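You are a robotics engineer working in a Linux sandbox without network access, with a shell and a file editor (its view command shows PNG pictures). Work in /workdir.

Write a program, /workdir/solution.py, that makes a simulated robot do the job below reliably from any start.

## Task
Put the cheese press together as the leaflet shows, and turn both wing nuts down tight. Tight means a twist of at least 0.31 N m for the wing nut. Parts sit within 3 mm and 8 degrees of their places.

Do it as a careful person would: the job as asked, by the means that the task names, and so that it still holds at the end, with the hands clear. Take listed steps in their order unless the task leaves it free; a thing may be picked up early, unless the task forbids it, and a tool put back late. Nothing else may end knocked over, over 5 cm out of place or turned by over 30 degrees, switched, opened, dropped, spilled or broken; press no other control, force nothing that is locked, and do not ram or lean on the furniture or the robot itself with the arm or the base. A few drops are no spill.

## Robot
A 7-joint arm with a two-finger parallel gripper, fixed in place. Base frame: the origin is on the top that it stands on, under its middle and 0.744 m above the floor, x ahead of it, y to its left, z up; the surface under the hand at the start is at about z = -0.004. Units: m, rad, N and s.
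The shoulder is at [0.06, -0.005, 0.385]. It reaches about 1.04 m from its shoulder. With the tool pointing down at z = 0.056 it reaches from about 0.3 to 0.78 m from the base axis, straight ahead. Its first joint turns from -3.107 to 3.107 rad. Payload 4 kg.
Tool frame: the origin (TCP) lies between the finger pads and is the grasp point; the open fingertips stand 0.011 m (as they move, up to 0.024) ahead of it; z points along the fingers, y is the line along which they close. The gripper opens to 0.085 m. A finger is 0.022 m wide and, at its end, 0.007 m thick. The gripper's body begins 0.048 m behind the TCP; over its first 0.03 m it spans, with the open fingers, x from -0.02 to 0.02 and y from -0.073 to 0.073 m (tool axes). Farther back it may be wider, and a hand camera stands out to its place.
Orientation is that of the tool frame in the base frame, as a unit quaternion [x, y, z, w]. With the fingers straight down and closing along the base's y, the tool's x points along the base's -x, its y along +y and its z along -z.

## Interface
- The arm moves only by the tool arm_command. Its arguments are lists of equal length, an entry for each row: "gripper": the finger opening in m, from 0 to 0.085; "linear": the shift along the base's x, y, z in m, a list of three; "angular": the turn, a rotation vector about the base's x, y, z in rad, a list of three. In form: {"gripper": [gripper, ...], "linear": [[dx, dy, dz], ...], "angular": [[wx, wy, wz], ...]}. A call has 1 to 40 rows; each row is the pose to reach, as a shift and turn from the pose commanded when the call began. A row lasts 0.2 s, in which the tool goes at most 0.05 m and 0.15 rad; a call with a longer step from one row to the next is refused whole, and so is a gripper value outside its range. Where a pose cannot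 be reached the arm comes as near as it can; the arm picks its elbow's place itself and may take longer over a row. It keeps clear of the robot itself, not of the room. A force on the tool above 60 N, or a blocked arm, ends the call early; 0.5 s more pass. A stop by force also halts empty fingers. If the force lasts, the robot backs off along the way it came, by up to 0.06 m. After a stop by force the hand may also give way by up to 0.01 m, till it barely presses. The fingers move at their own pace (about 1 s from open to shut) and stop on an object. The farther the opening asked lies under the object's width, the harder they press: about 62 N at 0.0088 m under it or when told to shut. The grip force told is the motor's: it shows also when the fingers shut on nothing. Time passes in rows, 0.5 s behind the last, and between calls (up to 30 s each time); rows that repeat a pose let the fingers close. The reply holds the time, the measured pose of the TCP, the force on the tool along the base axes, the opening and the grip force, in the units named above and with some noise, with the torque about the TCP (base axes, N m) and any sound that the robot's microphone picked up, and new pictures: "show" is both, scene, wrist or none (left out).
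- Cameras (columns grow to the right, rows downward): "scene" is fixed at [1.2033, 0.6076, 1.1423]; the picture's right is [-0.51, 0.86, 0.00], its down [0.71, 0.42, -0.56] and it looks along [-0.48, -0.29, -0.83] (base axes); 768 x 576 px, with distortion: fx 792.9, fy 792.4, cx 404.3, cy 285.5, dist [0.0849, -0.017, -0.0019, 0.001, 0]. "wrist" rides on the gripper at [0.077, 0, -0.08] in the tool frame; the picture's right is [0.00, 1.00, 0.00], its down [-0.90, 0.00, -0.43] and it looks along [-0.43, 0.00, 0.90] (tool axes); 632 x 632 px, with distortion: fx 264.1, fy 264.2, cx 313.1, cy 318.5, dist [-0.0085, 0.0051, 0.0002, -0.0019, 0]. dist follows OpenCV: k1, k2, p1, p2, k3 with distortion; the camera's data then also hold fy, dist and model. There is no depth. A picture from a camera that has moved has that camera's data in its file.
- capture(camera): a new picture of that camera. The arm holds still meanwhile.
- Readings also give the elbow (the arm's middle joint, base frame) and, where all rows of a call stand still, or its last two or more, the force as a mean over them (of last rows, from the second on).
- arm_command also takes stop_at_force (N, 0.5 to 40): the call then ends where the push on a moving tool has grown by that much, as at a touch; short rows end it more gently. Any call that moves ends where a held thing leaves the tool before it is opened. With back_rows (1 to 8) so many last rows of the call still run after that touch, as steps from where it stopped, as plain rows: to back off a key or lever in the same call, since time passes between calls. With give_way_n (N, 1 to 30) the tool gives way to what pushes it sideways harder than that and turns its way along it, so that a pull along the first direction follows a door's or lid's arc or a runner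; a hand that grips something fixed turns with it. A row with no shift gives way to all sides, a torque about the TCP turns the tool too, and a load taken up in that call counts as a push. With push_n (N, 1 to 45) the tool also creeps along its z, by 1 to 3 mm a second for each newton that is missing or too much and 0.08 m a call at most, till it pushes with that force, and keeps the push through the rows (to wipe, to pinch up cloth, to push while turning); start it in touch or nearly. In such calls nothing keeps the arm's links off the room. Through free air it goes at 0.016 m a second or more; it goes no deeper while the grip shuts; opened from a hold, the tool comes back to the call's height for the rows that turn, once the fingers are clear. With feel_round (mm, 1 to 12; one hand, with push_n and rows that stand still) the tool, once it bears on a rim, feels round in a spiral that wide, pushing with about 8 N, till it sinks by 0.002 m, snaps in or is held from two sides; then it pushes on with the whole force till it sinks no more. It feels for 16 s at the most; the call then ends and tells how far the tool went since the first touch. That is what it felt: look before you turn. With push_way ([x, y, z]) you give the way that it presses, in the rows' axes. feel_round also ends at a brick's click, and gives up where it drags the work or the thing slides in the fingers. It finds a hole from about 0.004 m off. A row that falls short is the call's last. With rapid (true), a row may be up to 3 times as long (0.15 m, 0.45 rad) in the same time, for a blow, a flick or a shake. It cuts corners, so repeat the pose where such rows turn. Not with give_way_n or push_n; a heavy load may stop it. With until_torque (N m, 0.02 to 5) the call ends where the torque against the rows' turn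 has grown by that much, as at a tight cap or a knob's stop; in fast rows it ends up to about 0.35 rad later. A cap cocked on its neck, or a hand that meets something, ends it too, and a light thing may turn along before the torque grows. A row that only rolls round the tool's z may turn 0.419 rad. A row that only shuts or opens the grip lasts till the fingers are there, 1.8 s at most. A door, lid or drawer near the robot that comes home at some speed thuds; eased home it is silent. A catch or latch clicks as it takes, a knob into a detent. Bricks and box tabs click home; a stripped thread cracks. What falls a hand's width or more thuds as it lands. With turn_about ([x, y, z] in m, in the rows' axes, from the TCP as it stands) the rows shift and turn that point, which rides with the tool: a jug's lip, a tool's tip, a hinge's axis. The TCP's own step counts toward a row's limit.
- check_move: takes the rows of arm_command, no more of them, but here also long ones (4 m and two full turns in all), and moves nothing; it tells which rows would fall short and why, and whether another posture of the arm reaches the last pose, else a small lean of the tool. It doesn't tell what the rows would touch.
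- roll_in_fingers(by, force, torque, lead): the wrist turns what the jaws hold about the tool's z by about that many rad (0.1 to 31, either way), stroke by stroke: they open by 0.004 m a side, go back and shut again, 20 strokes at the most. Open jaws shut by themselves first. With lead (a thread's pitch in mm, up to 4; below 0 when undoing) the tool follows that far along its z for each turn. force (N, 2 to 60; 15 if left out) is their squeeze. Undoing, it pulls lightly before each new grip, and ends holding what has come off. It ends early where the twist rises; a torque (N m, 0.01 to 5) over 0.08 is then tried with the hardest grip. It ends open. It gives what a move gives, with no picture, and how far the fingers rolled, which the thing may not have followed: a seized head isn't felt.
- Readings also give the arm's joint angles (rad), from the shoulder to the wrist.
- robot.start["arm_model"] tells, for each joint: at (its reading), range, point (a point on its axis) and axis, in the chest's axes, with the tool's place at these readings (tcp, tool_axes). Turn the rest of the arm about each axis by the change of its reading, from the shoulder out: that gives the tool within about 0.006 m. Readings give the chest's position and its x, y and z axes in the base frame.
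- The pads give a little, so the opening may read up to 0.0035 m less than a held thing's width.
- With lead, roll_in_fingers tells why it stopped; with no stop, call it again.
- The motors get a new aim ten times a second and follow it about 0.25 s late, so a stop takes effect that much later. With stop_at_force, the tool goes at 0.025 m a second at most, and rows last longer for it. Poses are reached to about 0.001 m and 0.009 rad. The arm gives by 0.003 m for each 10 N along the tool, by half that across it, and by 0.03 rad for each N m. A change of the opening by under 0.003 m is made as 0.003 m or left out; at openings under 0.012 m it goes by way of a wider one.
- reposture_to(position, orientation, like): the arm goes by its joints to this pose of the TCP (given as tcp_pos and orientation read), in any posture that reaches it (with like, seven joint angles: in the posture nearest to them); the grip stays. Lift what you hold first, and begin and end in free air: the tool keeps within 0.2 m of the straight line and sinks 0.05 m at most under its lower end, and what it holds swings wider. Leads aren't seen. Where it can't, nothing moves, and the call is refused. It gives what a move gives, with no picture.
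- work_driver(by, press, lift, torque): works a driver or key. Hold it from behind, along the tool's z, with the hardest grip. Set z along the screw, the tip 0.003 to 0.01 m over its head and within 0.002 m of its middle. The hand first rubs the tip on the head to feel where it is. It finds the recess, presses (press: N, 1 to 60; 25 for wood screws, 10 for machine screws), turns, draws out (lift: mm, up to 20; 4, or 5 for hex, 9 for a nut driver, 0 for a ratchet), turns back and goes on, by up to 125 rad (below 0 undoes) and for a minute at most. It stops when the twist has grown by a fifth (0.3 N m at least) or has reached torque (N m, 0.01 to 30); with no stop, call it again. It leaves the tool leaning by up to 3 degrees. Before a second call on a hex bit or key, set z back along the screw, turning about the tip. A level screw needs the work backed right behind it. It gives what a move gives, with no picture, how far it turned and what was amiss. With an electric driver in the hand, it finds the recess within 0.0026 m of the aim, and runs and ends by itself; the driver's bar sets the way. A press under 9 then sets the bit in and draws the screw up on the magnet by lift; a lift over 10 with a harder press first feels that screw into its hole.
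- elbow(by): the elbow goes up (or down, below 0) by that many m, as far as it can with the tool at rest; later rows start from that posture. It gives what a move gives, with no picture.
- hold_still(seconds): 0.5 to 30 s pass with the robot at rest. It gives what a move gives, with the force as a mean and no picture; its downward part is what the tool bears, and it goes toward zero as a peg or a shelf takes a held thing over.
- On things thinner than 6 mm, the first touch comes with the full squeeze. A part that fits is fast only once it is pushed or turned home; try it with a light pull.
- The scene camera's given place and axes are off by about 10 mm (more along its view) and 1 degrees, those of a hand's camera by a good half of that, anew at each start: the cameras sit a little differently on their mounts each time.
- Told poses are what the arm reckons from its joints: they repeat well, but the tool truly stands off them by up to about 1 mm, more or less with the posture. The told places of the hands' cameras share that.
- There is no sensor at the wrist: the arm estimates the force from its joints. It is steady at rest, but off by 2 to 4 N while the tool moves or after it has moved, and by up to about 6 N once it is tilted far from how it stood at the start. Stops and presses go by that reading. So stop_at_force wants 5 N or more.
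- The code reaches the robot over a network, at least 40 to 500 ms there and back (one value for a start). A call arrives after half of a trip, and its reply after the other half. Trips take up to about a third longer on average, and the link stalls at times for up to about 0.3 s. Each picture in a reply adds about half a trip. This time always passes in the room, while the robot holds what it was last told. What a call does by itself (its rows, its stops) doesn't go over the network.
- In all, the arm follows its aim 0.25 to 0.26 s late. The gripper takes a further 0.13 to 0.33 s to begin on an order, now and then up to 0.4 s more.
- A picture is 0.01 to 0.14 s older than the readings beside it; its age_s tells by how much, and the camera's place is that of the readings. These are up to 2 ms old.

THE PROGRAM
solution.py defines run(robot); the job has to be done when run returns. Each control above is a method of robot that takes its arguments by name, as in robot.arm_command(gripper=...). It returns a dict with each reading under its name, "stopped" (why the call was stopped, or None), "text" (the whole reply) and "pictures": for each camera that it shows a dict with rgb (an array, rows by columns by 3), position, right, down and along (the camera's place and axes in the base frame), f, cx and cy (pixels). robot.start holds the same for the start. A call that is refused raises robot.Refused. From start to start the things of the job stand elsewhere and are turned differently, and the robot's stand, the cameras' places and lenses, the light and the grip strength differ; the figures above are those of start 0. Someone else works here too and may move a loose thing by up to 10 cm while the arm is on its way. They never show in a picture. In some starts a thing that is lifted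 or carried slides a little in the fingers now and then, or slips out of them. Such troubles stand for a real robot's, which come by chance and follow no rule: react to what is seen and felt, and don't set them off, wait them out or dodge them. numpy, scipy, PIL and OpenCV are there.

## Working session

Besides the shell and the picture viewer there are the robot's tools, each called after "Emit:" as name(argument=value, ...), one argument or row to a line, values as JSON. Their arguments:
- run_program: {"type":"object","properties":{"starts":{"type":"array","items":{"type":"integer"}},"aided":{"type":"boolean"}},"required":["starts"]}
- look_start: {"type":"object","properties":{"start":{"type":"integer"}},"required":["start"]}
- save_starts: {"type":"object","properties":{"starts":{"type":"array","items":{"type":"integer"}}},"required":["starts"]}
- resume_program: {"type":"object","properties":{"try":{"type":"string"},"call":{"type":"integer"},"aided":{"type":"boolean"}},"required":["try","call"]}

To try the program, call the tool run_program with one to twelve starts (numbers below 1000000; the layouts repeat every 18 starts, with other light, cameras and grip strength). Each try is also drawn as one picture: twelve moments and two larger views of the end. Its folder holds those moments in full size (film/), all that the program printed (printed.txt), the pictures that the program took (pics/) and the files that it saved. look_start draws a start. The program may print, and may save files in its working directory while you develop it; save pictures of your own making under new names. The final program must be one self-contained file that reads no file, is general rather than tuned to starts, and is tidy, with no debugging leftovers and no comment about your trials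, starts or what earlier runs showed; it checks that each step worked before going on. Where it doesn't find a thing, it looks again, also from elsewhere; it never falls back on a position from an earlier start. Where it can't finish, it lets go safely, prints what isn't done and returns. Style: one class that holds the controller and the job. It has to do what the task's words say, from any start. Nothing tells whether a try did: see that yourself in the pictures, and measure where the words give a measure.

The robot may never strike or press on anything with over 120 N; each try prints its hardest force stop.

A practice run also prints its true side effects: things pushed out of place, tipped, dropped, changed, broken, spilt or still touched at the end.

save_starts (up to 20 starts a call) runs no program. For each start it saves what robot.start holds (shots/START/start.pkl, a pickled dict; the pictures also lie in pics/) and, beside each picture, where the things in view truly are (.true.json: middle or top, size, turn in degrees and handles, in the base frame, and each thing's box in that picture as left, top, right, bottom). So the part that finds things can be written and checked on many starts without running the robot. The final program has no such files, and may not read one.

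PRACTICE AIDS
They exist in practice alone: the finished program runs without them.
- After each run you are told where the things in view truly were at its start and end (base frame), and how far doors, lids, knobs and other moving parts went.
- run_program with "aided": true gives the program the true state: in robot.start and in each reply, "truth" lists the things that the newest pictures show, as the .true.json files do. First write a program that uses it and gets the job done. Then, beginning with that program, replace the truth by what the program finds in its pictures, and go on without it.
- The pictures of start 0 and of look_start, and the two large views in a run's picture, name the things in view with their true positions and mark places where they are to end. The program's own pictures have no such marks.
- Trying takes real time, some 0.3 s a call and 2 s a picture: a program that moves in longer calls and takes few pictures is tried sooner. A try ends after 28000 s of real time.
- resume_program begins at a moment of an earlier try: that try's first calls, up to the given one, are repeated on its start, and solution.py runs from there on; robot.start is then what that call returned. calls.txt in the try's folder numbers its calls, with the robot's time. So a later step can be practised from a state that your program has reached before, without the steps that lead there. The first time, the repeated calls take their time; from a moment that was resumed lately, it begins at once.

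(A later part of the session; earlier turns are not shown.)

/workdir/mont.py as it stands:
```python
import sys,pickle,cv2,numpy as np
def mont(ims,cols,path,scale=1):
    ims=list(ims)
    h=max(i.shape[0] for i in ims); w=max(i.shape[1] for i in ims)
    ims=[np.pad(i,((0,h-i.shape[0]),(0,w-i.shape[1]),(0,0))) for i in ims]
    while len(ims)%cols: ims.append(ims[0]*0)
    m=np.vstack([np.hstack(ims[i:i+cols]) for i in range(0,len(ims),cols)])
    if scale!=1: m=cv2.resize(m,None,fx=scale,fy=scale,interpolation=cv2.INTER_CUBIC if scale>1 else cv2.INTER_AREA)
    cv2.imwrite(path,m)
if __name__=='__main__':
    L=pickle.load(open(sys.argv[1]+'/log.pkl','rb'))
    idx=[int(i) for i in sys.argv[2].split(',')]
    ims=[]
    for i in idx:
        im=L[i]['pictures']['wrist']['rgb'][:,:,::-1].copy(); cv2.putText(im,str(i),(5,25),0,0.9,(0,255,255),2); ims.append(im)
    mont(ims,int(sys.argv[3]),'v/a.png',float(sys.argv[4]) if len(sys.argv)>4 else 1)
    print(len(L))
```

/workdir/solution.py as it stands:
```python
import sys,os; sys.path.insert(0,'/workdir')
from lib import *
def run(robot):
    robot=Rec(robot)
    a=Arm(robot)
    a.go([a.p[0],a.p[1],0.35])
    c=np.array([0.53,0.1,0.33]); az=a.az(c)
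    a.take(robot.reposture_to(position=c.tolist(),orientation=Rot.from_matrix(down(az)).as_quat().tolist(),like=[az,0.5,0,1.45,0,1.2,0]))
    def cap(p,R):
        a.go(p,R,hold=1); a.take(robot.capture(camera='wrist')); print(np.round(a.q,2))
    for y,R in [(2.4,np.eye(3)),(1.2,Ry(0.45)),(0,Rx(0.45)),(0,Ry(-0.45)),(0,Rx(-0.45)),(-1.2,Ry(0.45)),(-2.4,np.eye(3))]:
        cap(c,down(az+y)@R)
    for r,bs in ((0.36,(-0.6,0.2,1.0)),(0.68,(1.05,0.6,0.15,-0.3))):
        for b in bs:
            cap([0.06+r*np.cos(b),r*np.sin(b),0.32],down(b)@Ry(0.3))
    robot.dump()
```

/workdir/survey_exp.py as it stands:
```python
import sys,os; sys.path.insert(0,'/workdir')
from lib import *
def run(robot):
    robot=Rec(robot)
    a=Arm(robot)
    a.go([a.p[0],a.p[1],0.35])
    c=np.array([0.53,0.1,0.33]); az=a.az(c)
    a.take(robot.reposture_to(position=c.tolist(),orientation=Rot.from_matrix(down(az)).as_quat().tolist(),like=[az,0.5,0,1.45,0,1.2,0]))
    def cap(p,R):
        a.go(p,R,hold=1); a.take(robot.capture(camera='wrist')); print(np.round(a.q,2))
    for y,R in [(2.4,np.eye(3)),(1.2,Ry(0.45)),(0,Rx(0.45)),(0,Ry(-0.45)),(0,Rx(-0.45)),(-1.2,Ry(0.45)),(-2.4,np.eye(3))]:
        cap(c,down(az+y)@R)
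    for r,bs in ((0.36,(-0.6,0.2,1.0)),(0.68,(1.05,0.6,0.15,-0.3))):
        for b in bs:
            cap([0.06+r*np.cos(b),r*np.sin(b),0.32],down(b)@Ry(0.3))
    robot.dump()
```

Emit:
run_program(
  starts=[0,2,3,4,6,7,8,9,11,13,15,17],
  aided=true,
)

```text
start 0: the program crashed; ended at 13 s after 4 calls; force stops 0; side effects: none; picture: runs/008_start0/film.png
truly, at the start (base frame, m): cheese press stand middle [0.442, 0.228, 0.096], turned -179.0 degrees; whey pan middle [0.642, 0.275, 0.006], turned 91.0 degrees; cheese mould middle [0.643, 0.135, 0.03], turned 1.0 degrees; follower disc middle [0.763, 0.156, 0.021], turned 91.0 degrees; pusher block middle [0.759, 0.311, 0.038], turned -40.0 degrees; pressure bar middle [0.88, 0.214, 0.005], turned 80.0 degrees; top bar middle [0.768, 0.028, 0.001], turned -11.0 degrees; coil spring middle [0.492, 0.088, 0.015], turned 147.0 degrees; thrust collar middle [0.603, 0.053, 0.0], turned 53.0 degrees; coil spring middle [0.783, 0.096, 0.015], turned -89.0 degrees; thrust collar middle [0.642, 0.275, 0.004], turned 91.0 degrees; wing nut middle [0.733, 0.096, 0.007], turned 1.0 degrees; wing nut middle [0.752, 0.217, 0.007], turned 179.0 degrees; cheese press leaflet middle [0.442, -0.078, 0.124], turned 180.0 degrees
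truly, at the end (base frame, m): cheese press stand middle [0.442, 0.228, 0.096], turned -179.0 degrees; whey pan middle [0.642, 0.275, 0.006], turned 91.0 degrees; cheese mould middle [0.643, 0.135, 0.03], turned 1.0 degrees; follower disc middle [0.763, 0.156, 0.021], turned 91.0 degrees; pusher block middle [0.759, 0.311, 0.038], turned -40.0 degrees; pressure bar middle [0.88, 0.214, 0.005], turned 80.0 degrees; top bar middle [0.768, 0.028, 0.001], turned -11.0 degrees; coil spring middle [0.492, 0.088, 0.015], turned 147.0 degrees; thrust collar middle [0.603, 0.053, 0.0], turned 53.0 degrees; coil spring middle [0.783, 0.096, 0.015], turned -89.0 degrees; thrust collar middle [0.642, 0.275, 0.004], turned 91.0 degrees; wing nut middle [0.733, 0.096, 0.007], turned 1.0 degrees; wing nut middle [0.752, 0.217, 0.007], turned 179.0 degrees; cheese press leaflet middle [0.442, -0.078, 0.124], turned 180.0 degrees
Traceback (most recent call last):
  File "solution.py", line 12, in run
    cap(c,down(az+y)@R)
    ~~~^^^^^^^^^^^^^^^^
  File "solution.py", line 10, in cap
    a.go(p,R,hold=1); a.take(robot.capture(camera='wrist')); print(np.round(a.q,2))
                      ~~~~~~^^^^^^^^^^^^^^^^^^^^^^^^^^^^^^^
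  File "/workdir/lib.py", line 17, in take
    s.last=r; s.p=np.array(r['tcp_pos'],float); s.R=Rot.from_quat(r['orientation']).as_matrix(); s.q=np.array(r['joint angles'])
                           ~^^^^^^^^^^^
KeyError: 'tcp_pos'

start 2: the program crashed; ended at 14 s after 4 calls; force stops 0; side effects: none; picture: runs/008_start2/film.png
truly, at the start (base frame, m): cheese press stand middle [0.358, 0.109, 0.095], turned -130.0 degrees; whey pan middle [0.452, 0.291, 0.006], turned 140.0 degrees; cheese mould middle [0.563, 0.121, 0.03], turned 50.0 degrees; follower disc middle [0.621, 0.306, 0.021], turned -130.0 degrees; pusher block middle [0.496, 0.403, 0.038], turned -46.0 degrees; pressure bar middle [0.648, 0.407, 0.005], turned 142.0 degrees; top bar middle [0.727, 0.239, 0.001], turned 34.0 degrees; coil spring middle [0.572, 0.209, 0.015], turned -146.0 degrees; thrust collar middle [0.572, 0.364, 0.001], turned 132.0 degrees; coil spring middle [0.541, 0.429, 0.015], turned -121.0 degrees; thrust collar middle [0.452, 0.291, 0.005], turned 140.0 degrees; wing nut middle [0.648, 0.244, 0.008], turned 50.0 degrees; wing nut middle [0.506, 0.19, 0.004], turned -14.0 degrees; cheese press leaflet middle [0.592, -0.087, 0.129], turned -130.0 degrees
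truly, at the end (base frame, m): cheese press stand middle [0.358, 0.109, 0.095], turned -130.0 degrees; whey pan middle [0.452, 0.291, 0.006], turned 140.0 degrees; cheese mould middle [0.563, 0.121, 0.03], turned 50.0 degrees; follower disc middle [0.621, 0.306, 0.021], turned -130.0 degrees; pusher block middle [0.496, 0.403, 0.038], turned -46.0 degrees; pressure bar middle [0.648, 0.407, 0.005], turned 142.0 degrees; top bar middle [0.727, 0.239, 0.001], turned 34.0 degrees; coil spring middle [0.572, 0.209, 0.015], turned -146.0 degrees; thrust collar middle [0.572, 0.364, 0.001], turned 132.0 degrees; coil spring middle [0.541, 0.429, 0.015], turned -121.0 degrees; thrust collar middle [0.452, 0.291, 0.005], turned 140.0 degrees; wing nut middle [0.648, 0.244, 0.008], turned 50.0 degrees; wing nut middle [0.506, 0.19, 0.004], turned -14.0 degrees; cheese press leaflet middle [0.592, -0.087, 0.129], turned -130.0 degrees
Traceback (most recent call last):
  File "solution.py", line 12, in run
    cap(c,down(az+y)@R)
    ~~~^^^^^^^^^^^^^^^^
  File "solution.py", line 10, in cap
    a.go(p,R,hold=1); a.take(robot.capture(camera='wrist')); print(np.round(a.q,2))
                      ~~~~~~^^^^^^^^^^^^^^^^^^^^^^^^^^^^^^^
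  File "/workdir/lib.py", line 17, in take
    s.last=r; s.p=np.array(r['tcp_pos'],float); s.R=Rot.from_quat(r['orientation']).as_matrix(); s.q=np.array(r['joint angles'])
                           ~^^^^^^^^^^^
KeyError: 'tcp_pos'

start 3: the program crashed; ended at 13 s after 4 calls; force stops 0; side effects: none; picture: runs/008_start3/film.png
truly, at the start (base frame, m): cheese press stand middle [0.392, 0.077, 0.095], turned -180.0 degrees; whey pan middle [0.592, 0.123, 0.002], turned 90.0 degrees; cheese mould middle [0.601, -0.012, 0.027], turned 1.0 degrees; follower disc middle [0.712, 0.003, 0.018], turned -180.0 degrees; pusher block middle [0.692, 0.103, 0.035], turned -90.0 degrees; pressure bar middle [0.802, 0.053, 0.001], turned 90.0 degrees; top bar middle [0.706, -0.123, -0.003], turned 8.0 degrees; coil spring middle [0.483, -0.081, 0.011], turned -149.0 degrees; thrust collar middle [0.762, 0.073, -0.004], turned 90.0 degrees; coil spring middle [0.728, -0.065, 0.011], turned -68.0 degrees; thrust collar middle [0.592, 0.123, 0.0], turned 90.0 degrees; wing nut middle [0.697, 0.158, -0.001], turned 15.0 degrees; wing nut middle [0.702, 0.063, 0.004], turned -180.0 degrees; cheese press leaflet middle [0.37, -0.232, 0.117], turned 176.0 degrees
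truly, at the end (base frame, m): cheese press stand middle [0.392, 0.077, 0.095], turned -180.0 degrees; whey pan middle [0.592, 0.123, 0.002], turned 90.0 degrees; cheese mould middle [0.601, -0.012, 0.027], turned 1.0 degrees; follower disc middle [0.712, 0.003, 0.018], turned -180.0 degrees; pusher block middle [0.692, 0.103, 0.035], turned -90.0 degrees; pressure bar middle [0.802, 0.053, 0.001], turned 90.0 degrees; top bar middle [0.706, -0.123, -0.003], turned 8.0 degrees; coil spring middle [0.483, -0.081, 0.011], turned -149.0 degrees; thrust collar middle [0.762, 0.073, -0.004], turned 90.0 degrees; coil spring middle [0.728, -0.065, 0.011], turned -68.0 degrees; thrust collar middle [0.592, 0.123, 0.0], turned 90.0 degrees; wing nut middle [0.697, 0.158, -0.001], turned 15.0 degrees; wing nut middle [0.702, 0.063, 0.004], turned -180.0 degrees; cheese press leaflet middle [0.37, -0.232, 0.117], turned 176.0 degrees
Traceback (most recent call last):
  File "solution.py", line 12, in run
    cap(c,down(az+y)@R)
    ~~~^^^^^^^^^^^^^^^^
  File "solution.py", line 10, in cap
    a.go(p,R,hold=1); a.take(robot.capture(camera='wrist')); print(np.round(a.q,2))
                      ~~~~~~^^^^^^^^^^^^^^^^^^^^^^^^^^^^^^^
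  File "/workdir/lib.py", line 17, in take
    s.last=r; s.p=np.array(r['tcp_pos'],float); s.R=Rot.from_quat(r['orientation']).as_matrix(); s.q=np.array(r['joint angles'])
                           ~^^^^^^^^^^^
KeyError: 'tcp_pos'

start 4: the program crashed; ended at 14 s after 4 calls; force stops 0; side effects: none; picture: runs/008_start4/film.png
truly, at the start (base frame, m): cheese press stand middle [0.313, 0.209, 0.099], turned -141.0 degrees; whey pan middle [0.44, 0.369, 0.006], turned -141.0 degrees; cheese mould middle [0.528, 0.26, 0.032], turned 39.0 degrees; follower disc middle [0.609, 0.351, 0.022], turned -141.0 degrees; pusher block middle [0.531, 0.416, 0.04], turned -141.0 degrees; pressure bar middle [0.608, 0.518, 0.005], turned -49.0 degrees; top bar middle [0.719, 0.274, 0.002], turned 55.0 degrees; coil spring middle [0.594, 0.435, 0.016], turned -18.0 degrees; thrust collar middle [0.511, 0.478, 0.001], turned -117.0 degrees; coil spring middle [0.556, 0.492, 0.016], turned 11.0 degrees; thrust collar middle [0.44, 0.369, 0.005], turned 129.0 degrees; wing nut middle [0.623, 0.285, 0.008], turned 39.0 degrees; wing nut middle [0.564, 0.391, 0.008], turned -141.0 degrees; cheese press leaflet middle [0.512, -0.03, 0.127], turned -142.0 degrees
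truly, at the end (base frame, m): cheese press stand middle [0.313, 0.209, 0.099], turned -141.0 degrees; whey pan middle [0.44, 0.369, 0.006], turned -141.0 degrees; cheese mould middle [0.528, 0.26, 0.032], turned 39.0 degrees; follower disc middle [0.609, 0.351, 0.022], turned -141.0 degrees; pusher block middle [0.531, 0.416, 0.04], turned -141.0 degrees; pressure bar middle [0.608, 0.518, 0.005], turned -49.0 degrees; top bar middle [0.719, 0.274, 0.002], turned 55.0 degrees; coil spring middle [0.594, 0.435, 0.016], turned -18.0 degrees; thrust collar middle [0.511, 0.478, 0.001], turned -117.0 degrees; coil spring middle [0.556, 0.492, 0.016], turned 11.0 degrees; thrust collar middle [0.44, 0.369, 0.005], turned 129.0 degrees; wing nut middle [0.623, 0.285, 0.008], turned 39.0 degrees; wing nut middle [0.564, 0.391, 0.008], turned -141.0 degrees; cheese press leaflet middle [0.512, -0.03, 0.127], turned -142.0 degrees
Traceback (most recent call last):
  File "solution.py", line 12, in run
    cap(c,down(az+y)@R)
    ~~~^^^^^^^^^^^^^^^^
  File "solution.py", line 10, in cap
    a.go(p,R,hold=1); a.take(robot.capture(camera='wrist')); print(np.round(a.q,2))
                      ~~~~~~^^^^^^^^^^^^^^^^^^^^^^^^^^^^^^^
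  File "/workdir/lib.py", line 17, in take
    s.last=r; s.p=np.array(r['tcp_pos'],float); s.R=Rot.from_quat(r['orientation']).as_matrix(); s.q=np.array(r['joint angles'])
                           ~^^^^^^^^^^^
KeyError: 'tcp_pos'

start 6: the program crashed; ended at 15 s after 4 calls; force stops 0; side effects: none; picture: runs/008_start6/film.png
truly, at the start (base frame, m): cheese press stand middle [0.405, 0.217, 0.092], turned -177.0 degrees; whey pan middle [0.602, 0.274, 0.0], turned -177.0 degrees; cheese mould middle [0.608, 0.134, 0.025], turned 3.0 degrees; follower disc middle [0.727, 0.159, 0.016], turned -177.0 degrees; pusher block middle [0.714, 0.309, 0.033], turned -61.0 degrees; pressure bar middle [0.844, 0.227, -0.001], turned 79.0 degrees; top bar middle [0.785, 0.049, -0.005], turned 10.0 degrees; coil spring middle [0.697, 0.23, 0.01], turned -74.0 degrees; thrust collar middle [0.75, 0.241, -0.005], turned 108.0 degrees; coil spring middle [0.481, 0.111, 0.01], turned 163.0 degrees; thrust collar middle [0.602, 0.274, -0.001], turned 93.0 degrees; wing nut middle [0.7, 0.098, 0.002], turned 3.0 degrees; wing nut middle [0.373, 0.053, -0.002], turned -19.0 degrees; cheese press leaflet middle [0.437, -0.085, 0.114], turned -177.0 degrees
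truly, at the end (base frame, m): cheese press stand middle [0.405, 0.217, 0.092], turned -177.0 degrees; whey pan middle [0.602, 0.274, 0.0], turned -177.0 degrees; cheese mould middle [0.608, 0.134, 0.025], turned 3.0 degrees; follower disc middle [0.727, 0.159, 0.016], turned -177.0 degrees; pusher block middle [0.714, 0.309, 0.033], turned -61.0 degrees; pressure bar middle [0.844, 0.227, -0.001], turned 79.0 degrees; top bar middle [0.785, 0.049, -0.005], turned 10.0 degrees; coil spring middle [0.697, 0.23, 0.01], turned -74.0 degrees; thrust collar middle [0.75, 0.241, -0.005], turned 108.0 degrees; coil spring middle [0.481, 0.111, 0.01], turned 163.0 degrees; thrust collar middle [0.602, 0.274, -0.001], turned 93.0 degrees; wing nut middle [0.7, 0.098, 0.002], turned 3.0 degrees; wing nut middle [0.373, 0.053, -0.002], turned -19.0 degrees; cheese press leaflet middle [0.437, -0.085, 0.114], turned -177.0 degrees
Traceback (most recent call last):
  File "solution.py", line 12, in run
    cap(c,down(az+y)@R)
    ~~~^^^^^^^^^^^^^^^^
  File "solution.py", line 10, in cap
    a.go(p,R,hold=1); a.take(robot.capture(camera='wrist')); print(np.round(a.q,2))
                      ~~~~~~^^^^^^^^^^^^^^^^^^^^^^^^^^^^^^^
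  File "/workdir/lib.py", line 17, in take
    s.last=r; s.p=np.array(r['tcp_pos'],float); s.R=Rot.from_quat(r['orientation']).as_matrix(); s.q=np.array(r['joint angles'])
                           ~^^^^^^^^^^^
KeyError: 'tcp_pos'

start 7: the program crashed; ended at 14 s after 4 calls; force stops 0; side effects: none; picture: runs/008_start7/film.png
truly, at the start (base frame, m): cheese press stand middle [0.557, -0.17, 0.1], turned -42.0 degrees; whey pan middle [0.378, -0.07, 0.004], turned -42.0 degrees; cheese mould middle [0.47, 0.031, 0.03], turned 142.0 degrees; follower disc middle [0.368, 0.099, 0.021], turned -42.0 degrees; pusher block middle [0.294, 0.025, 0.039], turned 36.0 degrees; pressure bar middle [0.298, 0.199, 0.003], turned -139.0 degrees; top bar middle [0.509, 0.296, -0.001], turned -38.0 degrees; coil spring middle [0.223, 0.07, 0.014], turned 65.0 degrees; thrust collar middle [0.258, -0.029, -0.001], turned 15.0 degrees; coil spring middle [0.583, 0.058, 0.014], turned 103.0 degrees; thrust collar middle [0.378, -0.07, 0.003], turned -132.0 degrees; wing nut middle [0.406, 0.165, 0.006], turned 142.0 degrees; wing nut middle [0.712, -0.107, 0.002], turned -142.0 degrees; cheese press leaflet middle [0.772, 0.075, 0.117], turned -42.0 degrees
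truly, at the end (base frame, m): cheese press stand middle [0.557, -0.17, 0.1], turned -42.0 degrees; whey pan middle [0.378, -0.07, 0.004], turned -42.0 degrees; cheese mould middle [0.47, 0.031, 0.03], turned 142.0 degrees; follower disc middle [0.368, 0.099, 0.021], turned -42.0 degrees; pusher block middle [0.294, 0.025, 0.039], turned 36.0 degrees; pressure bar middle [0.298, 0.199, 0.003], turned -139.0 degrees; top bar middle [0.509, 0.296, -0.001], turned -38.0 degrees; coil spring middle [0.223, 0.07, 0.014], turned 65.0 degrees; thrust collar middle [0.258, -0.029, -0.001], turned 15.0 degrees; coil spring middle [0.583, 0.058, 0.014], turned 103.0 degrees; thrust collar middle [0.378, -0.07, 0.003], turned -132.0 degrees; wing nut middle [0.406, 0.165, 0.006], turned 142.0 degrees; wing nut middle [0.712, -0.107, 0.002], turned -142.0 degrees; cheese press leaflet middle [0.772, 0.075, 0.117], turned -42.0 degrees
Traceback (most recent call last):
  File "solution.py", line 12, in run
    cap(c,down(az+y)@R)
    ~~~^^^^^^^^^^^^^^^^
  File "solution.py", line 10, in cap
    a.go(p,R,hold=1); a.take(robot.capture(camera='wrist')); print(np.round(a.q,2))
                      ~~~~~~^^^^^^^^^^^^^^^^^^^^^^^^^^^^^^^
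  File "/workdir/lib.py", line 17, in take
    s.last=r; s.p=np.array(r['tcp_pos'],float); s.R=Rot.from_quat(r['orientation']).as_matrix(); s.q=np.array(r['joint angles'])
                           ~^^^^^^^^^^^
KeyError: 'tcp_pos'

start 8: the program crashed; ended at 13 s after 4 calls; force stops 0; side effects: none; picture: runs/008_start8/film.png
truly, at the start (base frame, m): cheese press stand middle [0.382, 0.117, 0.098], turned -175.0 degrees; whey pan middle [0.577, 0.178, 0.006], turned -175.0 degrees; cheese mould middle [0.582, 0.049, 0.031], turned 6.0 degrees; follower disc middle [0.707, 0.069, 0.022], turned -175.0 degrees; pusher block middle [0.468, -0.026, 0.039], turned 8.0 degrees; pressure bar middle [0.803, 0.119, 0.006], turned 98.0 degrees; top bar middle [0.768, -0.035, 0.002], turned 11.0 degrees; coil spring middle [0.763, 0.114, 0.016], turned 95.0 degrees; thrust collar middle [0.74, 0.175, 0.001], turned 99.0 degrees; coil spring middle [0.747, 0.012, 0.016], turned -85.0 degrees; thrust collar middle [0.577, 0.178, 0.005], turned 95.0 degrees; wing nut middle [0.729, 0.241, 0.004], turned -109.0 degrees; wing nut middle [0.687, 0.164, 0.004], turned 29.0 degrees; cheese press leaflet middle [0.384, -0.186, 0.125], turned -180.0 degrees
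truly, at the end (base frame, m): cheese press stand middle [0.382, 0.117, 0.098], turned -175.0 degrees; whey pan middle [0.577, 0.178, 0.006], turned -175.0 degrees; cheese mould middle [0.582, 0.049, 0.031], turned 6.0 degrees; follower disc middle [0.707, 0.069, 0.022], turned -175.0 degrees; pusher block middle [0.468, -0.026, 0.039], turned 8.0 degrees; pressure bar middle [0.803, 0.119, 0.006], turned 98.0 degrees; top bar middle [0.768, -0.035, 0.002], turned 11.0 degrees; coil spring middle [0.763, 0.114, 0.016], turned 95.0 degrees; thrust collar middle [0.74, 0.175, 0.001], turned 99.0 degrees; coil spring middle [0.747, 0.012, 0.016], turned -85.0 degrees; thrust collar middle [0.577, 0.178, 0.005], turned 95.0 degrees; wing nut middle [0.729, 0.241, 0.004], turned -109.0 degrees; wing nut middle [0.687, 0.164, 0.004], turned 29.0 degrees; cheese press leaflet middle [0.384, -0.186, 0.125], turned -180.0 degrees
Traceback (most recent call last):
  File "solution.py", line 12, in run
    cap(c,down(az+y)@R)
    ~~~^^^^^^^^^^^^^^^^
  File "solution.py", line 10, in cap
    a.go(p,R,hold=1); a.take(robot.capture(camera='wrist')); print(np.round(a.q,2))
                      ~~~~~~^^^^^^^^^^^^^^^^^^^^^^^^^^^^^^^
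  File "/workdir/lib.py", line 17, in take
    s.last=r; s.p=np.array(r['tcp_pos'],float); s.R=Rot.from_quat(r['orientation']).as_matrix(); s.q=np.array(r['joint angles'])
                           ~^^^^^^^^^^^
KeyError: 'tcp_pos'

start 9: the program crashed; ended at 13 s after 4 calls; force stops 0; side effects: none; picture: runs/008_start9/film.png
truly, at the start (base frame, m): cheese press stand middle [0.351, 0.082, 0.1], turned -139.0 degrees; whey pan middle [0.472, 0.254, 0.004], turned 132.0 degrees; cheese mould middle [0.56, 0.152, 0.03], turned 39.0 degrees; follower disc middle [0.664, 0.235, 0.02], turned 132.0 degrees; pusher block middle [0.56, 0.306, 0.038], turned -138.0 degrees; pressure bar middle [0.68, 0.35, 0.003], turned 134.0 degrees; top bar middle [0.796, 0.212, -0.001], turned 40.0 degrees; coil spring middle [0.581, 0.382, 0.014], turned -74.0 degrees; thrust collar middle [0.608, 0.341, -0.001], turned 134.0 degrees; coil spring middle [0.537, 0.367, 0.014], turned 57.0 degrees; thrust collar middle [0.472, 0.254, 0.003], turned 132.0 degrees; wing nut middle [0.474, -0.001, 0.002], turned -134.0 degrees; wing nut middle [0.595, 0.273, 0.006], turned -136.0 degrees
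truly, at the end (base frame, m): cheese press stand middle [0.351, 0.082, 0.1], turned -139.0 degrees; whey pan middle [0.472, 0.254, 0.004], turned 132.0 degrees; cheese mould middle [0.56, 0.152, 0.03], turned 39.0 degrees; follower disc middle [0.664, 0.235, 0.02], turned 132.0 degrees; pusher block middle [0.56, 0.306, 0.038], turned -138.0 degrees; pressure bar middle [0.68, 0.35, 0.003], turned 134.0 degrees; top bar middle [0.796, 0.212, -0.001], turned 40.0 degrees; coil spring middle [0.581, 0.382, 0.014], turned -74.0 degrees; thrust collar middle [0.608, 0.341, -0.001], turned 134.0 degrees; coil spring middle [0.537, 0.367, 0.014], turned 57.0 degrees; thrust collar middle [0.472, 0.254, 0.003], turned 132.0 degrees; wing nut middle [0.474, -0.001, 0.002], turned -134.0 degrees; wing nut middle [0.595, 0.273, 0.006], turned -136.0 degrees; cheese press leaflet middle [0.554, -0.14, 0.126], turned -138.0 degrees
Traceback (most recent call last):
  File "solution.py", line 12, in run
    cap(c,down(az+y)@R)
    ~~~^^^^^^^^^^^^^^^^
  File "solution.py", line 10, in cap
    a.go(p,R,hold=1); a.take(robot.capture(camera='wrist')); print(np.round(a.q,2))
                      ~~~~~~^^^^^^^^^^^^^^^^^^^^^^^^^^^^^^^
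  File "/workdir/lib.py", line 17, in take
    s.last=r; s.p=np.array(r['tcp_pos'],float); s.R=Rot.from_quat(r['orientation']).as_matrix(); s.q=np.array(r['joint angles'])
                           ~^^^^^^^^^^^
KeyError: 'tcp_pos'

start 11: the program crashed; ended at 13 s after 4 calls; force stops 0; side effects: none; picture: runs/008_start11/film.png
truly, at the start (base frame, m): cheese press stand middle [0.422, 0.036, 0.101], turned 178.0 degrees; whey pan middle [0.623, 0.076, 0.009], turned 178.0 degrees; cheese mould middle [0.623, -0.087, 0.034], turned 4.0 degrees; follower disc middle [0.74, -0.047, 0.025], turned 178.0 degrees; pusher block middle [0.723, 0.054, 0.042], turned -92.0 degrees; pressure bar middle [0.862, 0.013, 0.008], turned 77.0 degrees; top bar middle [0.801, -0.159, 0.005], turned -6.0 degrees; coil spring middle [0.772, 0.081, 0.019], turned -16.0 degrees; thrust collar middle [0.794, 0.039, 0.004], turned 86.0 degrees; coil spring middle [0.779, -0.112, 0.019], turned -93.0 degrees; thrust collar middle [0.623, 0.076, 0.008], turned 88.0 degrees; wing nut middle [0.461, -0.096, 0.007], turned 167.0 degrees; wing nut middle [0.732, 0.013, 0.011], turned 178.0 degrees
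truly, at the end (base frame, m): cheese press stand middle [0.422, 0.036, 0.101], turned 178.0 degrees; whey pan middle [0.623, 0.076, 0.009], turned 178.0 degrees; cheese mould middle [0.623, -0.087, 0.034], turned 4.0 degrees; follower disc middle [0.74, -0.047, 0.025], turned 178.0 degrees; pusher block middle [0.723, 0.054, 0.042], turned -92.0 degrees; pressure bar middle [0.862, 0.013, 0.008], turned 77.0 degrees; top bar middle [0.801, -0.159, 0.005], turned -6.0 degrees; coil spring middle [0.772, 0.081, 0.019], turned -16.0 degrees; thrust collar middle [0.794, 0.039, 0.004], turned 86.0 degrees; coil spring middle [0.779, -0.112, 0.019], turned -93.0 degrees; thrust collar middle [0.623, 0.076, 0.008], turned 88.0 degrees; wing nut middle [0.461, -0.096, 0.007], turned 167.0 degrees; wing nut middle [0.732, 0.013, 0.011], turned 178.0 degrees
Traceback (most recent call last):
  File "solution.py", line 12, in run
    cap(c,down(az+y)@R)
    ~~~^^^^^^^^^^^^^^^^
  File "solution.py", line 10, in cap
    a.go(p,R,hold=1); a.take(robot.capture(camera='wrist')); print(np.round(a.q,2))
                      ~~~~~~^^^^^^^^^^^^^^^^^^^^^^^^^^^^^^^
  File "/workdir/lib.py", line 17, in take
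    s.last=r; s.p=np.array(r['tcp_pos'],float); s.R=Rot.from_quat(r['orientation']).as_matrix(); s.q=np.array(r['joint angles'])
                           ~^^^^^^^^^^^
KeyError: 'tcp_pos'

start 13: the program crashed; ended at 14 s after 4 calls; force stops 0; side effects: none; picture: runs/008_start13/film.png
truly, at the start (base frame, m): cheese press stand middle [0.374, 0.085, 0.102], turned -179.0 degrees; whey pan middle [0.573, 0.134, 0.008], turned -179.0 degrees; cheese mould middle [0.574, -0.003, 0.033], turned 4.0 degrees; follower disc middle [0.695, 0.016, 0.024], turned -179.0 degrees; pusher block middle [0.68, 0.167, 0.042], turned -6.0 degrees; pressure bar middle [0.813, 0.11, 0.007], turned 91.0 degrees; top bar middle [0.728, -0.112, 0.003], turned 4.0 degrees; coil spring middle [0.766, 0.049, 0.018], turned 105.0 degrees; thrust collar middle [0.416, -0.05, 0.002], turned -87.0 degrees; coil spring middle [0.758, 0.182, 0.018], turned -110.0 degrees; thrust collar middle [0.573, 0.134, 0.006], turned 91.0 degrees; wing nut middle [0.344, -0.045, 0.005], turned 91.0 degrees; wing nut middle [0.7, 0.083, 0.01], turned 177.0 degrees; cheese press leaflet middle [0.375, -0.228, 0.127], turned -179.0 degrees
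truly, at the end (base frame, m): cheese press stand middle [0.374, 0.085, 0.102], turned -179.0 degrees; whey pan middle [0.573, 0.134, 0.008], turned -179.0 degrees; cheese mould middle [0.574, -0.003, 0.033], turned 4.0 degrees; follower disc middle [0.695, 0.016, 0.024], turned -179.0 degrees; pusher block middle [0.68, 0.167, 0.042], turned -6.0 degrees; pressure bar middle [0.813, 0.11, 0.007], turned 91.0 degrees; top bar middle [0.728, -0.112, 0.003], turned 4.0 degrees; coil spring middle [0.766, 0.049, 0.018], turned 105.0 degrees; thrust collar middle [0.416, -0.05, 0.002], turned -87.0 degrees; coil spring middle [0.758, 0.182, 0.018], turned -110.0 degrees; thrust collar middle [0.573, 0.134, 0.006], turned 91.0 degrees; wing nut middle [0.344, -0.045, 0.005], turned 91.0 degrees; wing nut middle [0.7, 0.083, 0.01], turned 177.0 degrees; cheese press leaflet middle [0.375, -0.228, 0.127], turned -179.0 degrees
Traceback (most recent call last):
  File "solution.py", line 12, in run
    cap(c,down(az+y)@R)
    ~~~^^^^^^^^^^^^^^^^
  File "solution.py", line 10, in cap
    a.go(p,R,hold=1); a.take(robot.capture(camera='wrist')); print(np.round(a.q,2))
                      ~~~~~~^^^^^^^^^^^^^^^^^^^^^^^^^^^^^^^
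  File "/workdir/lib.py", line 17, in take
    s.last=r; s.p=np.array(r['tcp_pos'],float); s.R=Rot.from_quat(r['orientation']).as_matrix(); s.q=np.array(r['joint angles'])
                           ~^^^^^^^^^^^
KeyError: 'tcp_pos'

start 15: the program crashed; ended at 15 s after 4 calls; force stops 0; side effects: none; picture: runs/008_start15/film.png
truly, at the start (base frame, m): cheese press stand middle [0.39, 0.065, 0.097], turned -179.0 degrees; whey pan middle [0.591, 0.096, 0.008], turned -180.0 degrees; cheese mould middle [0.596, -0.041, 0.032], turned 2.0 degrees; follower disc middle [0.711, -0.003, 0.024], turned -179.0 degrees; pusher block middle [0.689, 0.097, 0.04], turned -179.0 degrees; pressure bar middle [0.828, 0.095, 0.007], turned -85.0 degrees; top bar middle [0.72, -0.123, 0.004], turned -3.0 degrees; coil spring middle [0.738, 0.165, 0.018], turned 43.0 degrees; thrust collar middle [0.682, 0.15, 0.003], turned -65.0 degrees; coil spring middle [0.779, -0.004, 0.018], turned -101.0 degrees; thrust collar middle [0.591, 0.096, 0.007], turned 90.0 degrees; wing nut middle [0.763, 0.088, 0.006], turned 168.0 degrees; wing nut middle [0.7, 0.057, 0.01], turned -179.0 degrees
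truly, at the end (base frame, m): cheese press stand middle [0.39, 0.065, 0.097], turned -179.0 degrees; whey pan middle [0.591, 0.096, 0.008], turned -180.0 degrees; cheese mould middle [0.596, -0.041, 0.032], turned 2.0 degrees; follower disc middle [0.711, -0.003, 0.024], turned -179.0 degrees; pusher block middle [0.689, 0.097, 0.04], turned -179.0 degrees; pressure bar middle [0.828, 0.095, 0.007], turned -85.0 degrees; top bar middle [0.72, -0.123, 0.004], turned -3.0 degrees; coil spring middle [0.738, 0.165, 0.018], turned 43.0 degrees; thrust collar middle [0.682, 0.15, 0.003], turned -65.0 degrees; coil spring middle [0.779, -0.004, 0.018], turned -101.0 degrees; thrust collar middle [0.591, 0.096, 0.007], turned 90.0 degrees; wing nut middle [0.763, 0.088, 0.006], turned 168.0 degrees; wing nut middle [0.7, 0.057, 0.01], turned -179.0 degrees; cheese press leaflet middle [0.392, -0.232, 0.123], turned 174.0 degrees
Traceback (most recent call last):
  File "solution.py", line 12, in run
    cap(c,down(az+y)@R)
    ~~~^^^^^^^^^^^^^^^^
  File "solution.py", line 10, in cap
    a.go(p,R,hold=1); a.take(robot.capture(camera='wrist')); print(np.round(a.q,2))
                      ~~~~~~^^^^^^^^^^^^^^^^^^^^^^^^^^^^^^^
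  File "/workdir/lib.py", line 17, in take
    s.last=r; s.p=np.array(r['tcp_pos'],float); s.R=Rot.from_quat(r['orientation']).as_matrix(); s.q=np.array(r['joint angles'])
                           ~^^^^^^^^^^^
KeyError: 'tcp_pos'

start 17: the program crashed; ended at 14 s after 4 calls; force stops 0; side effects: none; picture: runs/008_start17/film.png
truly, at the start (base frame, m): cheese press stand middle [0.331, 0.209, 0.1], turned -129.0 degrees; whey pan middle [0.422, 0.393, 0.009], turned 141.0 degrees; cheese mould middle [0.525, 0.302, 0.034], turned 53.0 degrees; follower disc middle [0.591, 0.41, 0.025], turned 141.0 degrees; pusher block middle [0.501, 0.458, 0.042], turned -39.0 degrees; pressure bar middle [0.621, 0.54, 0.008], turned 156.0 degrees; top bar middle [0.72, 0.363, 0.004], turned 34.0 degrees; coil spring middle [0.475, 0.514, 0.018], turned -6.0 degrees; thrust collar middle [0.538, 0.186, 0.004], turned -89.0 degrees; coil spring middle [0.496, 0.543, 0.018], turned 139.0 degrees; thrust collar middle [0.422, 0.393, 0.007], turned 141.0 degrees; wing nut middle [0.619, 0.349, 0.011], turned 51.0 degrees; wing nut middle [0.538, 0.44, 0.011], turned -129.0 degrees; cheese press leaflet middle [0.576, 0.028, 0.128], turned -129.0 degrees
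truly, at the end (base frame, m): cheese press stand middle [0.331, 0.209, 0.1], turned -129.0 degrees; whey pan middle [0.422, 0.393, 0.009], turned 141.0 degrees; cheese mould middle [0.525, 0.302, 0.034], turned 53.0 degrees; follower disc middle [0.591, 0.41, 0.025], turned 141.0 degrees; pusher block middle [0.501, 0.458, 0.042], turned -39.0 degrees; pressure bar middle [0.621, 0.54, 0.008], turned 156.0 degrees; top bar middle [0.72, 0.363, 0.004], turned 34.0 degrees; coil spring middle [0.475, 0.514, 0.018], turned -6.0 degrees; thrust collar middle [0.538, 0.186, 0.004], turned -89.0 degrees; coil spring middle [0.496, 0.543, 0.018], turned 139.0 degrees; thrust collar middle [0.422, 0.393, 0.007], turned 141.0 degrees; wing nut middle [0.619, 0.349, 0.011], turned 51.0 degrees; wing nut middle [0.538, 0.44, 0.011], turned -129.0 degrees; cheese press leaflet middle [0.576, 0.028, 0.128], turned -129.0 degrees
Traceback (most recent call last):
  File "solution.py", line 12, in run
    cap(c,down(az+y)@R)
    ~~~^^^^^^^^^^^^^^^^
  File "solution.py", line 10, in cap
    a.go(p,R,hold=1); a.take(robot.capture(camera='wrist')); print(np.round(a.q,2))
                      ~~~~~~^^^^^^^^^^^^^^^^^^^^^^^^^^^^^^^
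  File "/workdir/lib.py", line 17, in take
    s.last=r; s.p=np.array(r['tcp_pos'],float); s.R=Rot.from_quat(r['orientation']).as_matrix(); s.q=np.array(r['joint angles'])
                           ~^^^^^^^^^^^
KeyError: 'tcp_pos'
```

```bash
cd /workdir && rm -rf runs/008_* && sed -i "s/a.go(p,R,hold=1); a.take(robot.capture(camera='wrist')); print(np.round(a.q,2))/a.go(p,R,hold=2,show='wrist'); print(np.round(a.q,2))/" survey_exp.py && cat >> survey_exp.py <<'E'
    r=robot._r.capture(camera='wrist'); print(list(r))
    r=robot._r.check_move(gripper=[0.08]*2,linear=[[0,0,-0.1],[0.5,0,0]],angular=[[0,0,0]]*2); print(r)
    r=robot._r.check_move(gripper=[0.08]*1,linear=[[0,0,-0.1]],angular=[[0,0,0]]*1); print(r)
E
cp survey_exp.py solution.py
```

```text
(no output)
```

Emit:
run_program(
  starts=[7],
  aided=true,
)

```text
start 7: the program ran to its end; ended at 53 s after 19 calls; force stops 0; side effects: none; picture: runs/009_start7/film.png
truly, at the start (base frame, m): cheese press stand middle [0.557, -0.17, 0.1], turned -42.0 degrees; whey pan middle [0.378, -0.07, 0.004], turned -42.0 degrees; cheese mould middle [0.47, 0.031, 0.03], turned 142.0 degrees; follower disc middle [0.368, 0.099, 0.021], turned -42.0 degrees; pusher block middle [0.294, 0.025, 0.039], turned 36.0 degrees; pressure bar middle [0.298, 0.199, 0.003], turned -139.0 degrees; top bar middle [0.509, 0.296, -0.001], turned -38.0 degrees; coil spring middle [0.223, 0.07, 0.014], turned 65.0 degrees; thrust collar middle [0.258, -0.029, -0.001], turned 15.0 degrees; coil spring middle [0.583, 0.058, 0.014], turned 103.0 degrees; thrust collar middle [0.378, -0.07, 0.003], turned -132.0 degrees; wing nut middle [0.406, 0.165, 0.006], turned 142.0 degrees; wing nut middle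 [0.712, -0.107, 0.002], turned -142.0 degrees; cheese press leaflet middle [0.772, 0.075, 0.117], turned -42.0 degrees
truly, at the end (base frame, m): cheese press stand middle [0.557, -0.17, 0.1], turned -42.0 degrees; whey pan middle [0.378, -0.07, 0.004], turned -42.0 degrees; cheese mould middle [0.47, 0.031, 0.03], turned 142.0 degrees; follower disc middle [0.368, 0.099, 0.021], turned -42.0 degrees; pusher block middle [0.294, 0.025, 0.039], turned 36.0 degrees; pressure bar middle [0.298, 0.199, 0.003], turned -139.0 degrees; top bar middle [0.509, 0.296, -0.001], turned -38.0 degrees; coil spring middle [0.223, 0.07, 0.014], turned 65.0 degrees; thrust collar middle [0.258, -0.029, -0.001], turned 15.0 degrees; coil spring middle [0.583, 0.058, 0.014], turned 103.0 degrees; thrust collar middle [0.378, -0.07, 0.003], turned -132.0 degrees; wing nut middle [0.406, 0.165, 0.006], turned 142.0 degrees; wing nut middle [0.712, -0.107, 0.002], turned -142.0 degrees; cheese press leaflet middle [0.772, 0.075, 0.117], turned -42.0 degrees
lt': 0, 'foot_top_z': [-0.006, 0.018]}, {'name': 'wing nut', 'centre': [0.712, -0.107, 0.002], 'size': [0.046, 0.02, 0.024], 'yaw': -142.0, 'tilt': 119, 'foot_top_z': [-0.013, 0.016]}, {'name': 'cheese press leaflet', 'centre': [0.772, 0.075, 0.117], 'size': [0.388, 0.178, 0.245], 'yaw': -42.0, 'tilt': 0, 'foot_top_z': [-0.006, 0.239]}], 'pictures': {}}
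{'stopped': None, 'text': 'every row is in reach', 'every row is in reach': '', 'truth': [{'name': 'cheese press stand', 'centre': [0.557, -0.17, 0.1], 'size': [0.249, 0.149, 0.211], 'yaw': -42.0, 'tilt': 0, 'foot_top_z': [-0.006, 0.205]}, {'name': 'whey pan', 'centre': [0.378, -0.07, 0.004], 'size': [0.127, 0.127, 0.02], 'yaw': -42.0, 'tilt': 0, 'foot_top_z': [-0.006, 0.014]}, {'name': 'cheese mould', 'centre': [0.47, 0.031, 0.03], 'size': [0.099, 0.099, 0.072], 'yaw': 142.0, 'tilt': 0, 'foot_top_z': [-0.006, 0.066]}, {'name': 'follower disc', 'centre': [0.368, 0.099, 0.021], 'size': [0.092, 0.092, 0.053], 'yaw': -42.0, 'tilt': 0, 'foot_top_z': [-0.006, 0.047]}, {'name': 'pusher block', 'centre': [0.294, 0.025, 0.039], 'size': [0.046, 0.046, 0.089], 'yaw': 36.0, 'tilt': 0, 'foot_top_z': [-0.006, 0.083]}, {'name': 'pressure bar', 'centre': [0.298, 0.199, 0.003], 'size': [0.229, 0.034, 0.018], 'yaw': -139.0, 'tilt': 0, 'foot_top_z': [-0.006, 0.012]}, {'name': 'top bar', 'centre': [0.509, 0.296, -0.001], 'size': [0.221, 0.026, 0.01], 'yaw': -38.0, 'tilt': 0, 'foot_top_z': [-0.006, 0.004]}, {'name': 'coil spring', 'centre': [0.223, 0.07, 0.014], 'size': [0.018, 0.018, 0.04], 'yaw': 65.0, 'tilt': 0, 'foot_top_z': [-0.006, 0.034]}, {'name': 'thrust collar', 'centre': [0.258, -0.029, -0.001], 'size': [0.024, 0.023, 0.009], 'yaw': 15.0, 'tilt': 0, 'foot_top_z': [-0.006, 0.003]}, {'name': 'coil spring', 'centre': [0.583, 0.058, 0.014], 'size': [0.018, 0.018, 0.04], 'yaw': 103.0, 'tilt': 0, 'foot_top_z': [-0.006, 0.034]}, {'name': 'thrust collar', 'centre': [0.378, -0.07, 0.003], 'size': [0.024, 0.023, 0.009], 'yaw': -132.0, 'tilt': 0, 'foot_top_z': [-0.002, 0.007]}, {'name': 'wing nut', 'centre': [0.406, 0.165, 0.006], 'size': [0.046, 0.02, 0.024], 'yaw': 142.0, 'tilt': 0, 'foot_top_z':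 [-0.006, 0.018]}, {'name': 'wing nut', 'centre': [0.712, -0.107, 0.002], 'size': [0.046, 0.02, 0.024], 'yaw': -142.0, 'tilt': 119, 'foot_top_z': [-0.013, 0.016]}, {'name': 'cheese press leaflet', 'centre': [0.772, 0.075, 0.117], 'size': [0.388, 0.178, 0.245], 'yaw': -42.0, 'tilt': 0, 'foot_top_z': [-0.006, 0.239]}], 'pictures': {}}
```

```bash
cd /workdir && cut -c1-330 runs/009_start7/printed.txt; head -n -3 survey_exp.py | grep -v "^    r=robot._r" > s2.py; sed -i 's/; print(np.round(a.q,2))//' s2.py; tail -4 s2.py; cp s2.py solution.py; python3 mont.py runs/009_start7 1,2,3,4,5,6,7,8,9,10,11,12,13,14 5 0.55
```

```text
[-0.16  0.54 -0.58  1.48  0.3   1.21  2.15]
[-0.4   0.49 -0.48  1.65 -0.27  0.99  1.53]
[-0.17  0.55 -0.18  1.47 -0.36  1.25  0.36]
[ 0.19  0.82 -0.02  0.96  0.01  1.82 -0.01]
[ 0.54  0.54  0.1   1.48  0.4   1.27 -0.39]
[ 0.76  0.45  0.4   1.67  0.33  1.   -1.58]
[ 0.54  0.5   0.52  1.5  -0.26  1.21 -2.17]
[-0.08  0.03  0.55  2.19 -0.05  0.63  0.07]
[ 0.31  0.04  0.12  2.18 -0.01  0.63  0.01]
[ 0.7   0.05 -0.31  2.17  0.03  0.62 -0.03]
[ 0.92  0.77 -0.29  1.07  0.25  1.04 -0.15]
[ 0.5   0.75 -0.2   1.09  0.16  1.02 -0.09]
[ 0.11  0.74 -0.09  1.08  0.07  1.02 -0.04]
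[-0.29  0.74  0.02  1.08 -0.02  1.02  0.01]
['stopped', 'text', 'taken', 'truth', 'pictures']
{'stopped': None, 'text': 'would fall short: row 2 (row 2: joint 4 at its end (1 is at the shoulder); short by 0.372 m and 0.0 rad; no clear posture reaches the last pose from here)', 'would fall short': 'row 2 (row 2: joint 4 at its end (1 is at the shoulder); short by 0.372 m and 0.0 rad; no clear posture reaches the last pose
{'stopped': None, 'text': 'every row is in reach', 'every row is in reach': '', 'truth': [{'name': 'cheese press stand', 'centre': [0.557, -0.17, 0.1], 'size': [0.249, 0.149, 0.211], 'yaw': -42.0, 'tilt': 0, 'foot_top_z': [-0.006, 0.205]}, {'name': 'whey pan', 'centre': [0.378, -0.07, 0.004], 'size': [0.127, 0.127, 0.02], 'yaw':
    for r,bs in ((0.36,(-0.6,0.2,1.0)),(0.68,(1.05,0.6,0.15,-0.3))):
        for b in bs:
            cap([0.06+r*np.cos(b),r*np.sin(b),0.32],down(b)@Ry(0.3))
    robot.dump()
15
```

View /workdir/v/a.png

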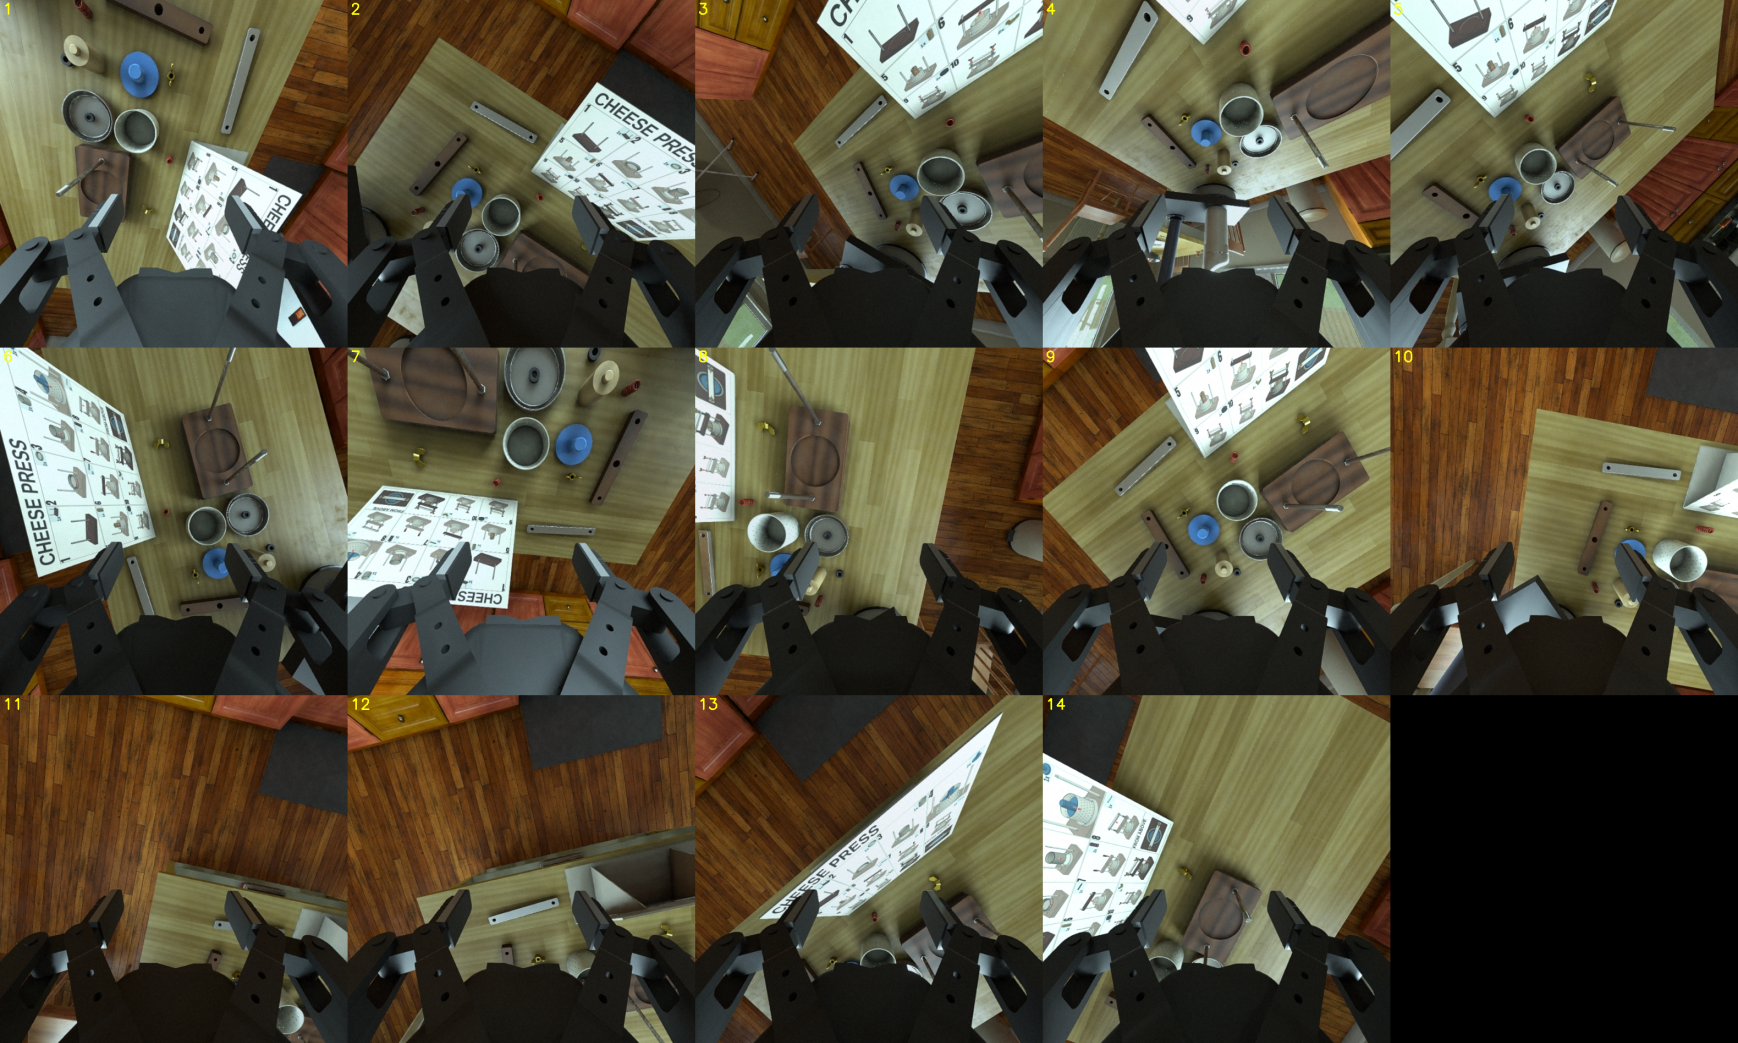

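```bash
cd /workdir && sed -i 's/((0.36,(-0.6,0.2,1.0)),(0.68,(1.05,0.6,0.15,-0.3)))/((0.33,(-0.5,0.2,0.9)),(0.62,(0.95,0.55,0.15,-0.25)))/' s2.py && cp s2.py solution.py
```

```text
(no output)
```

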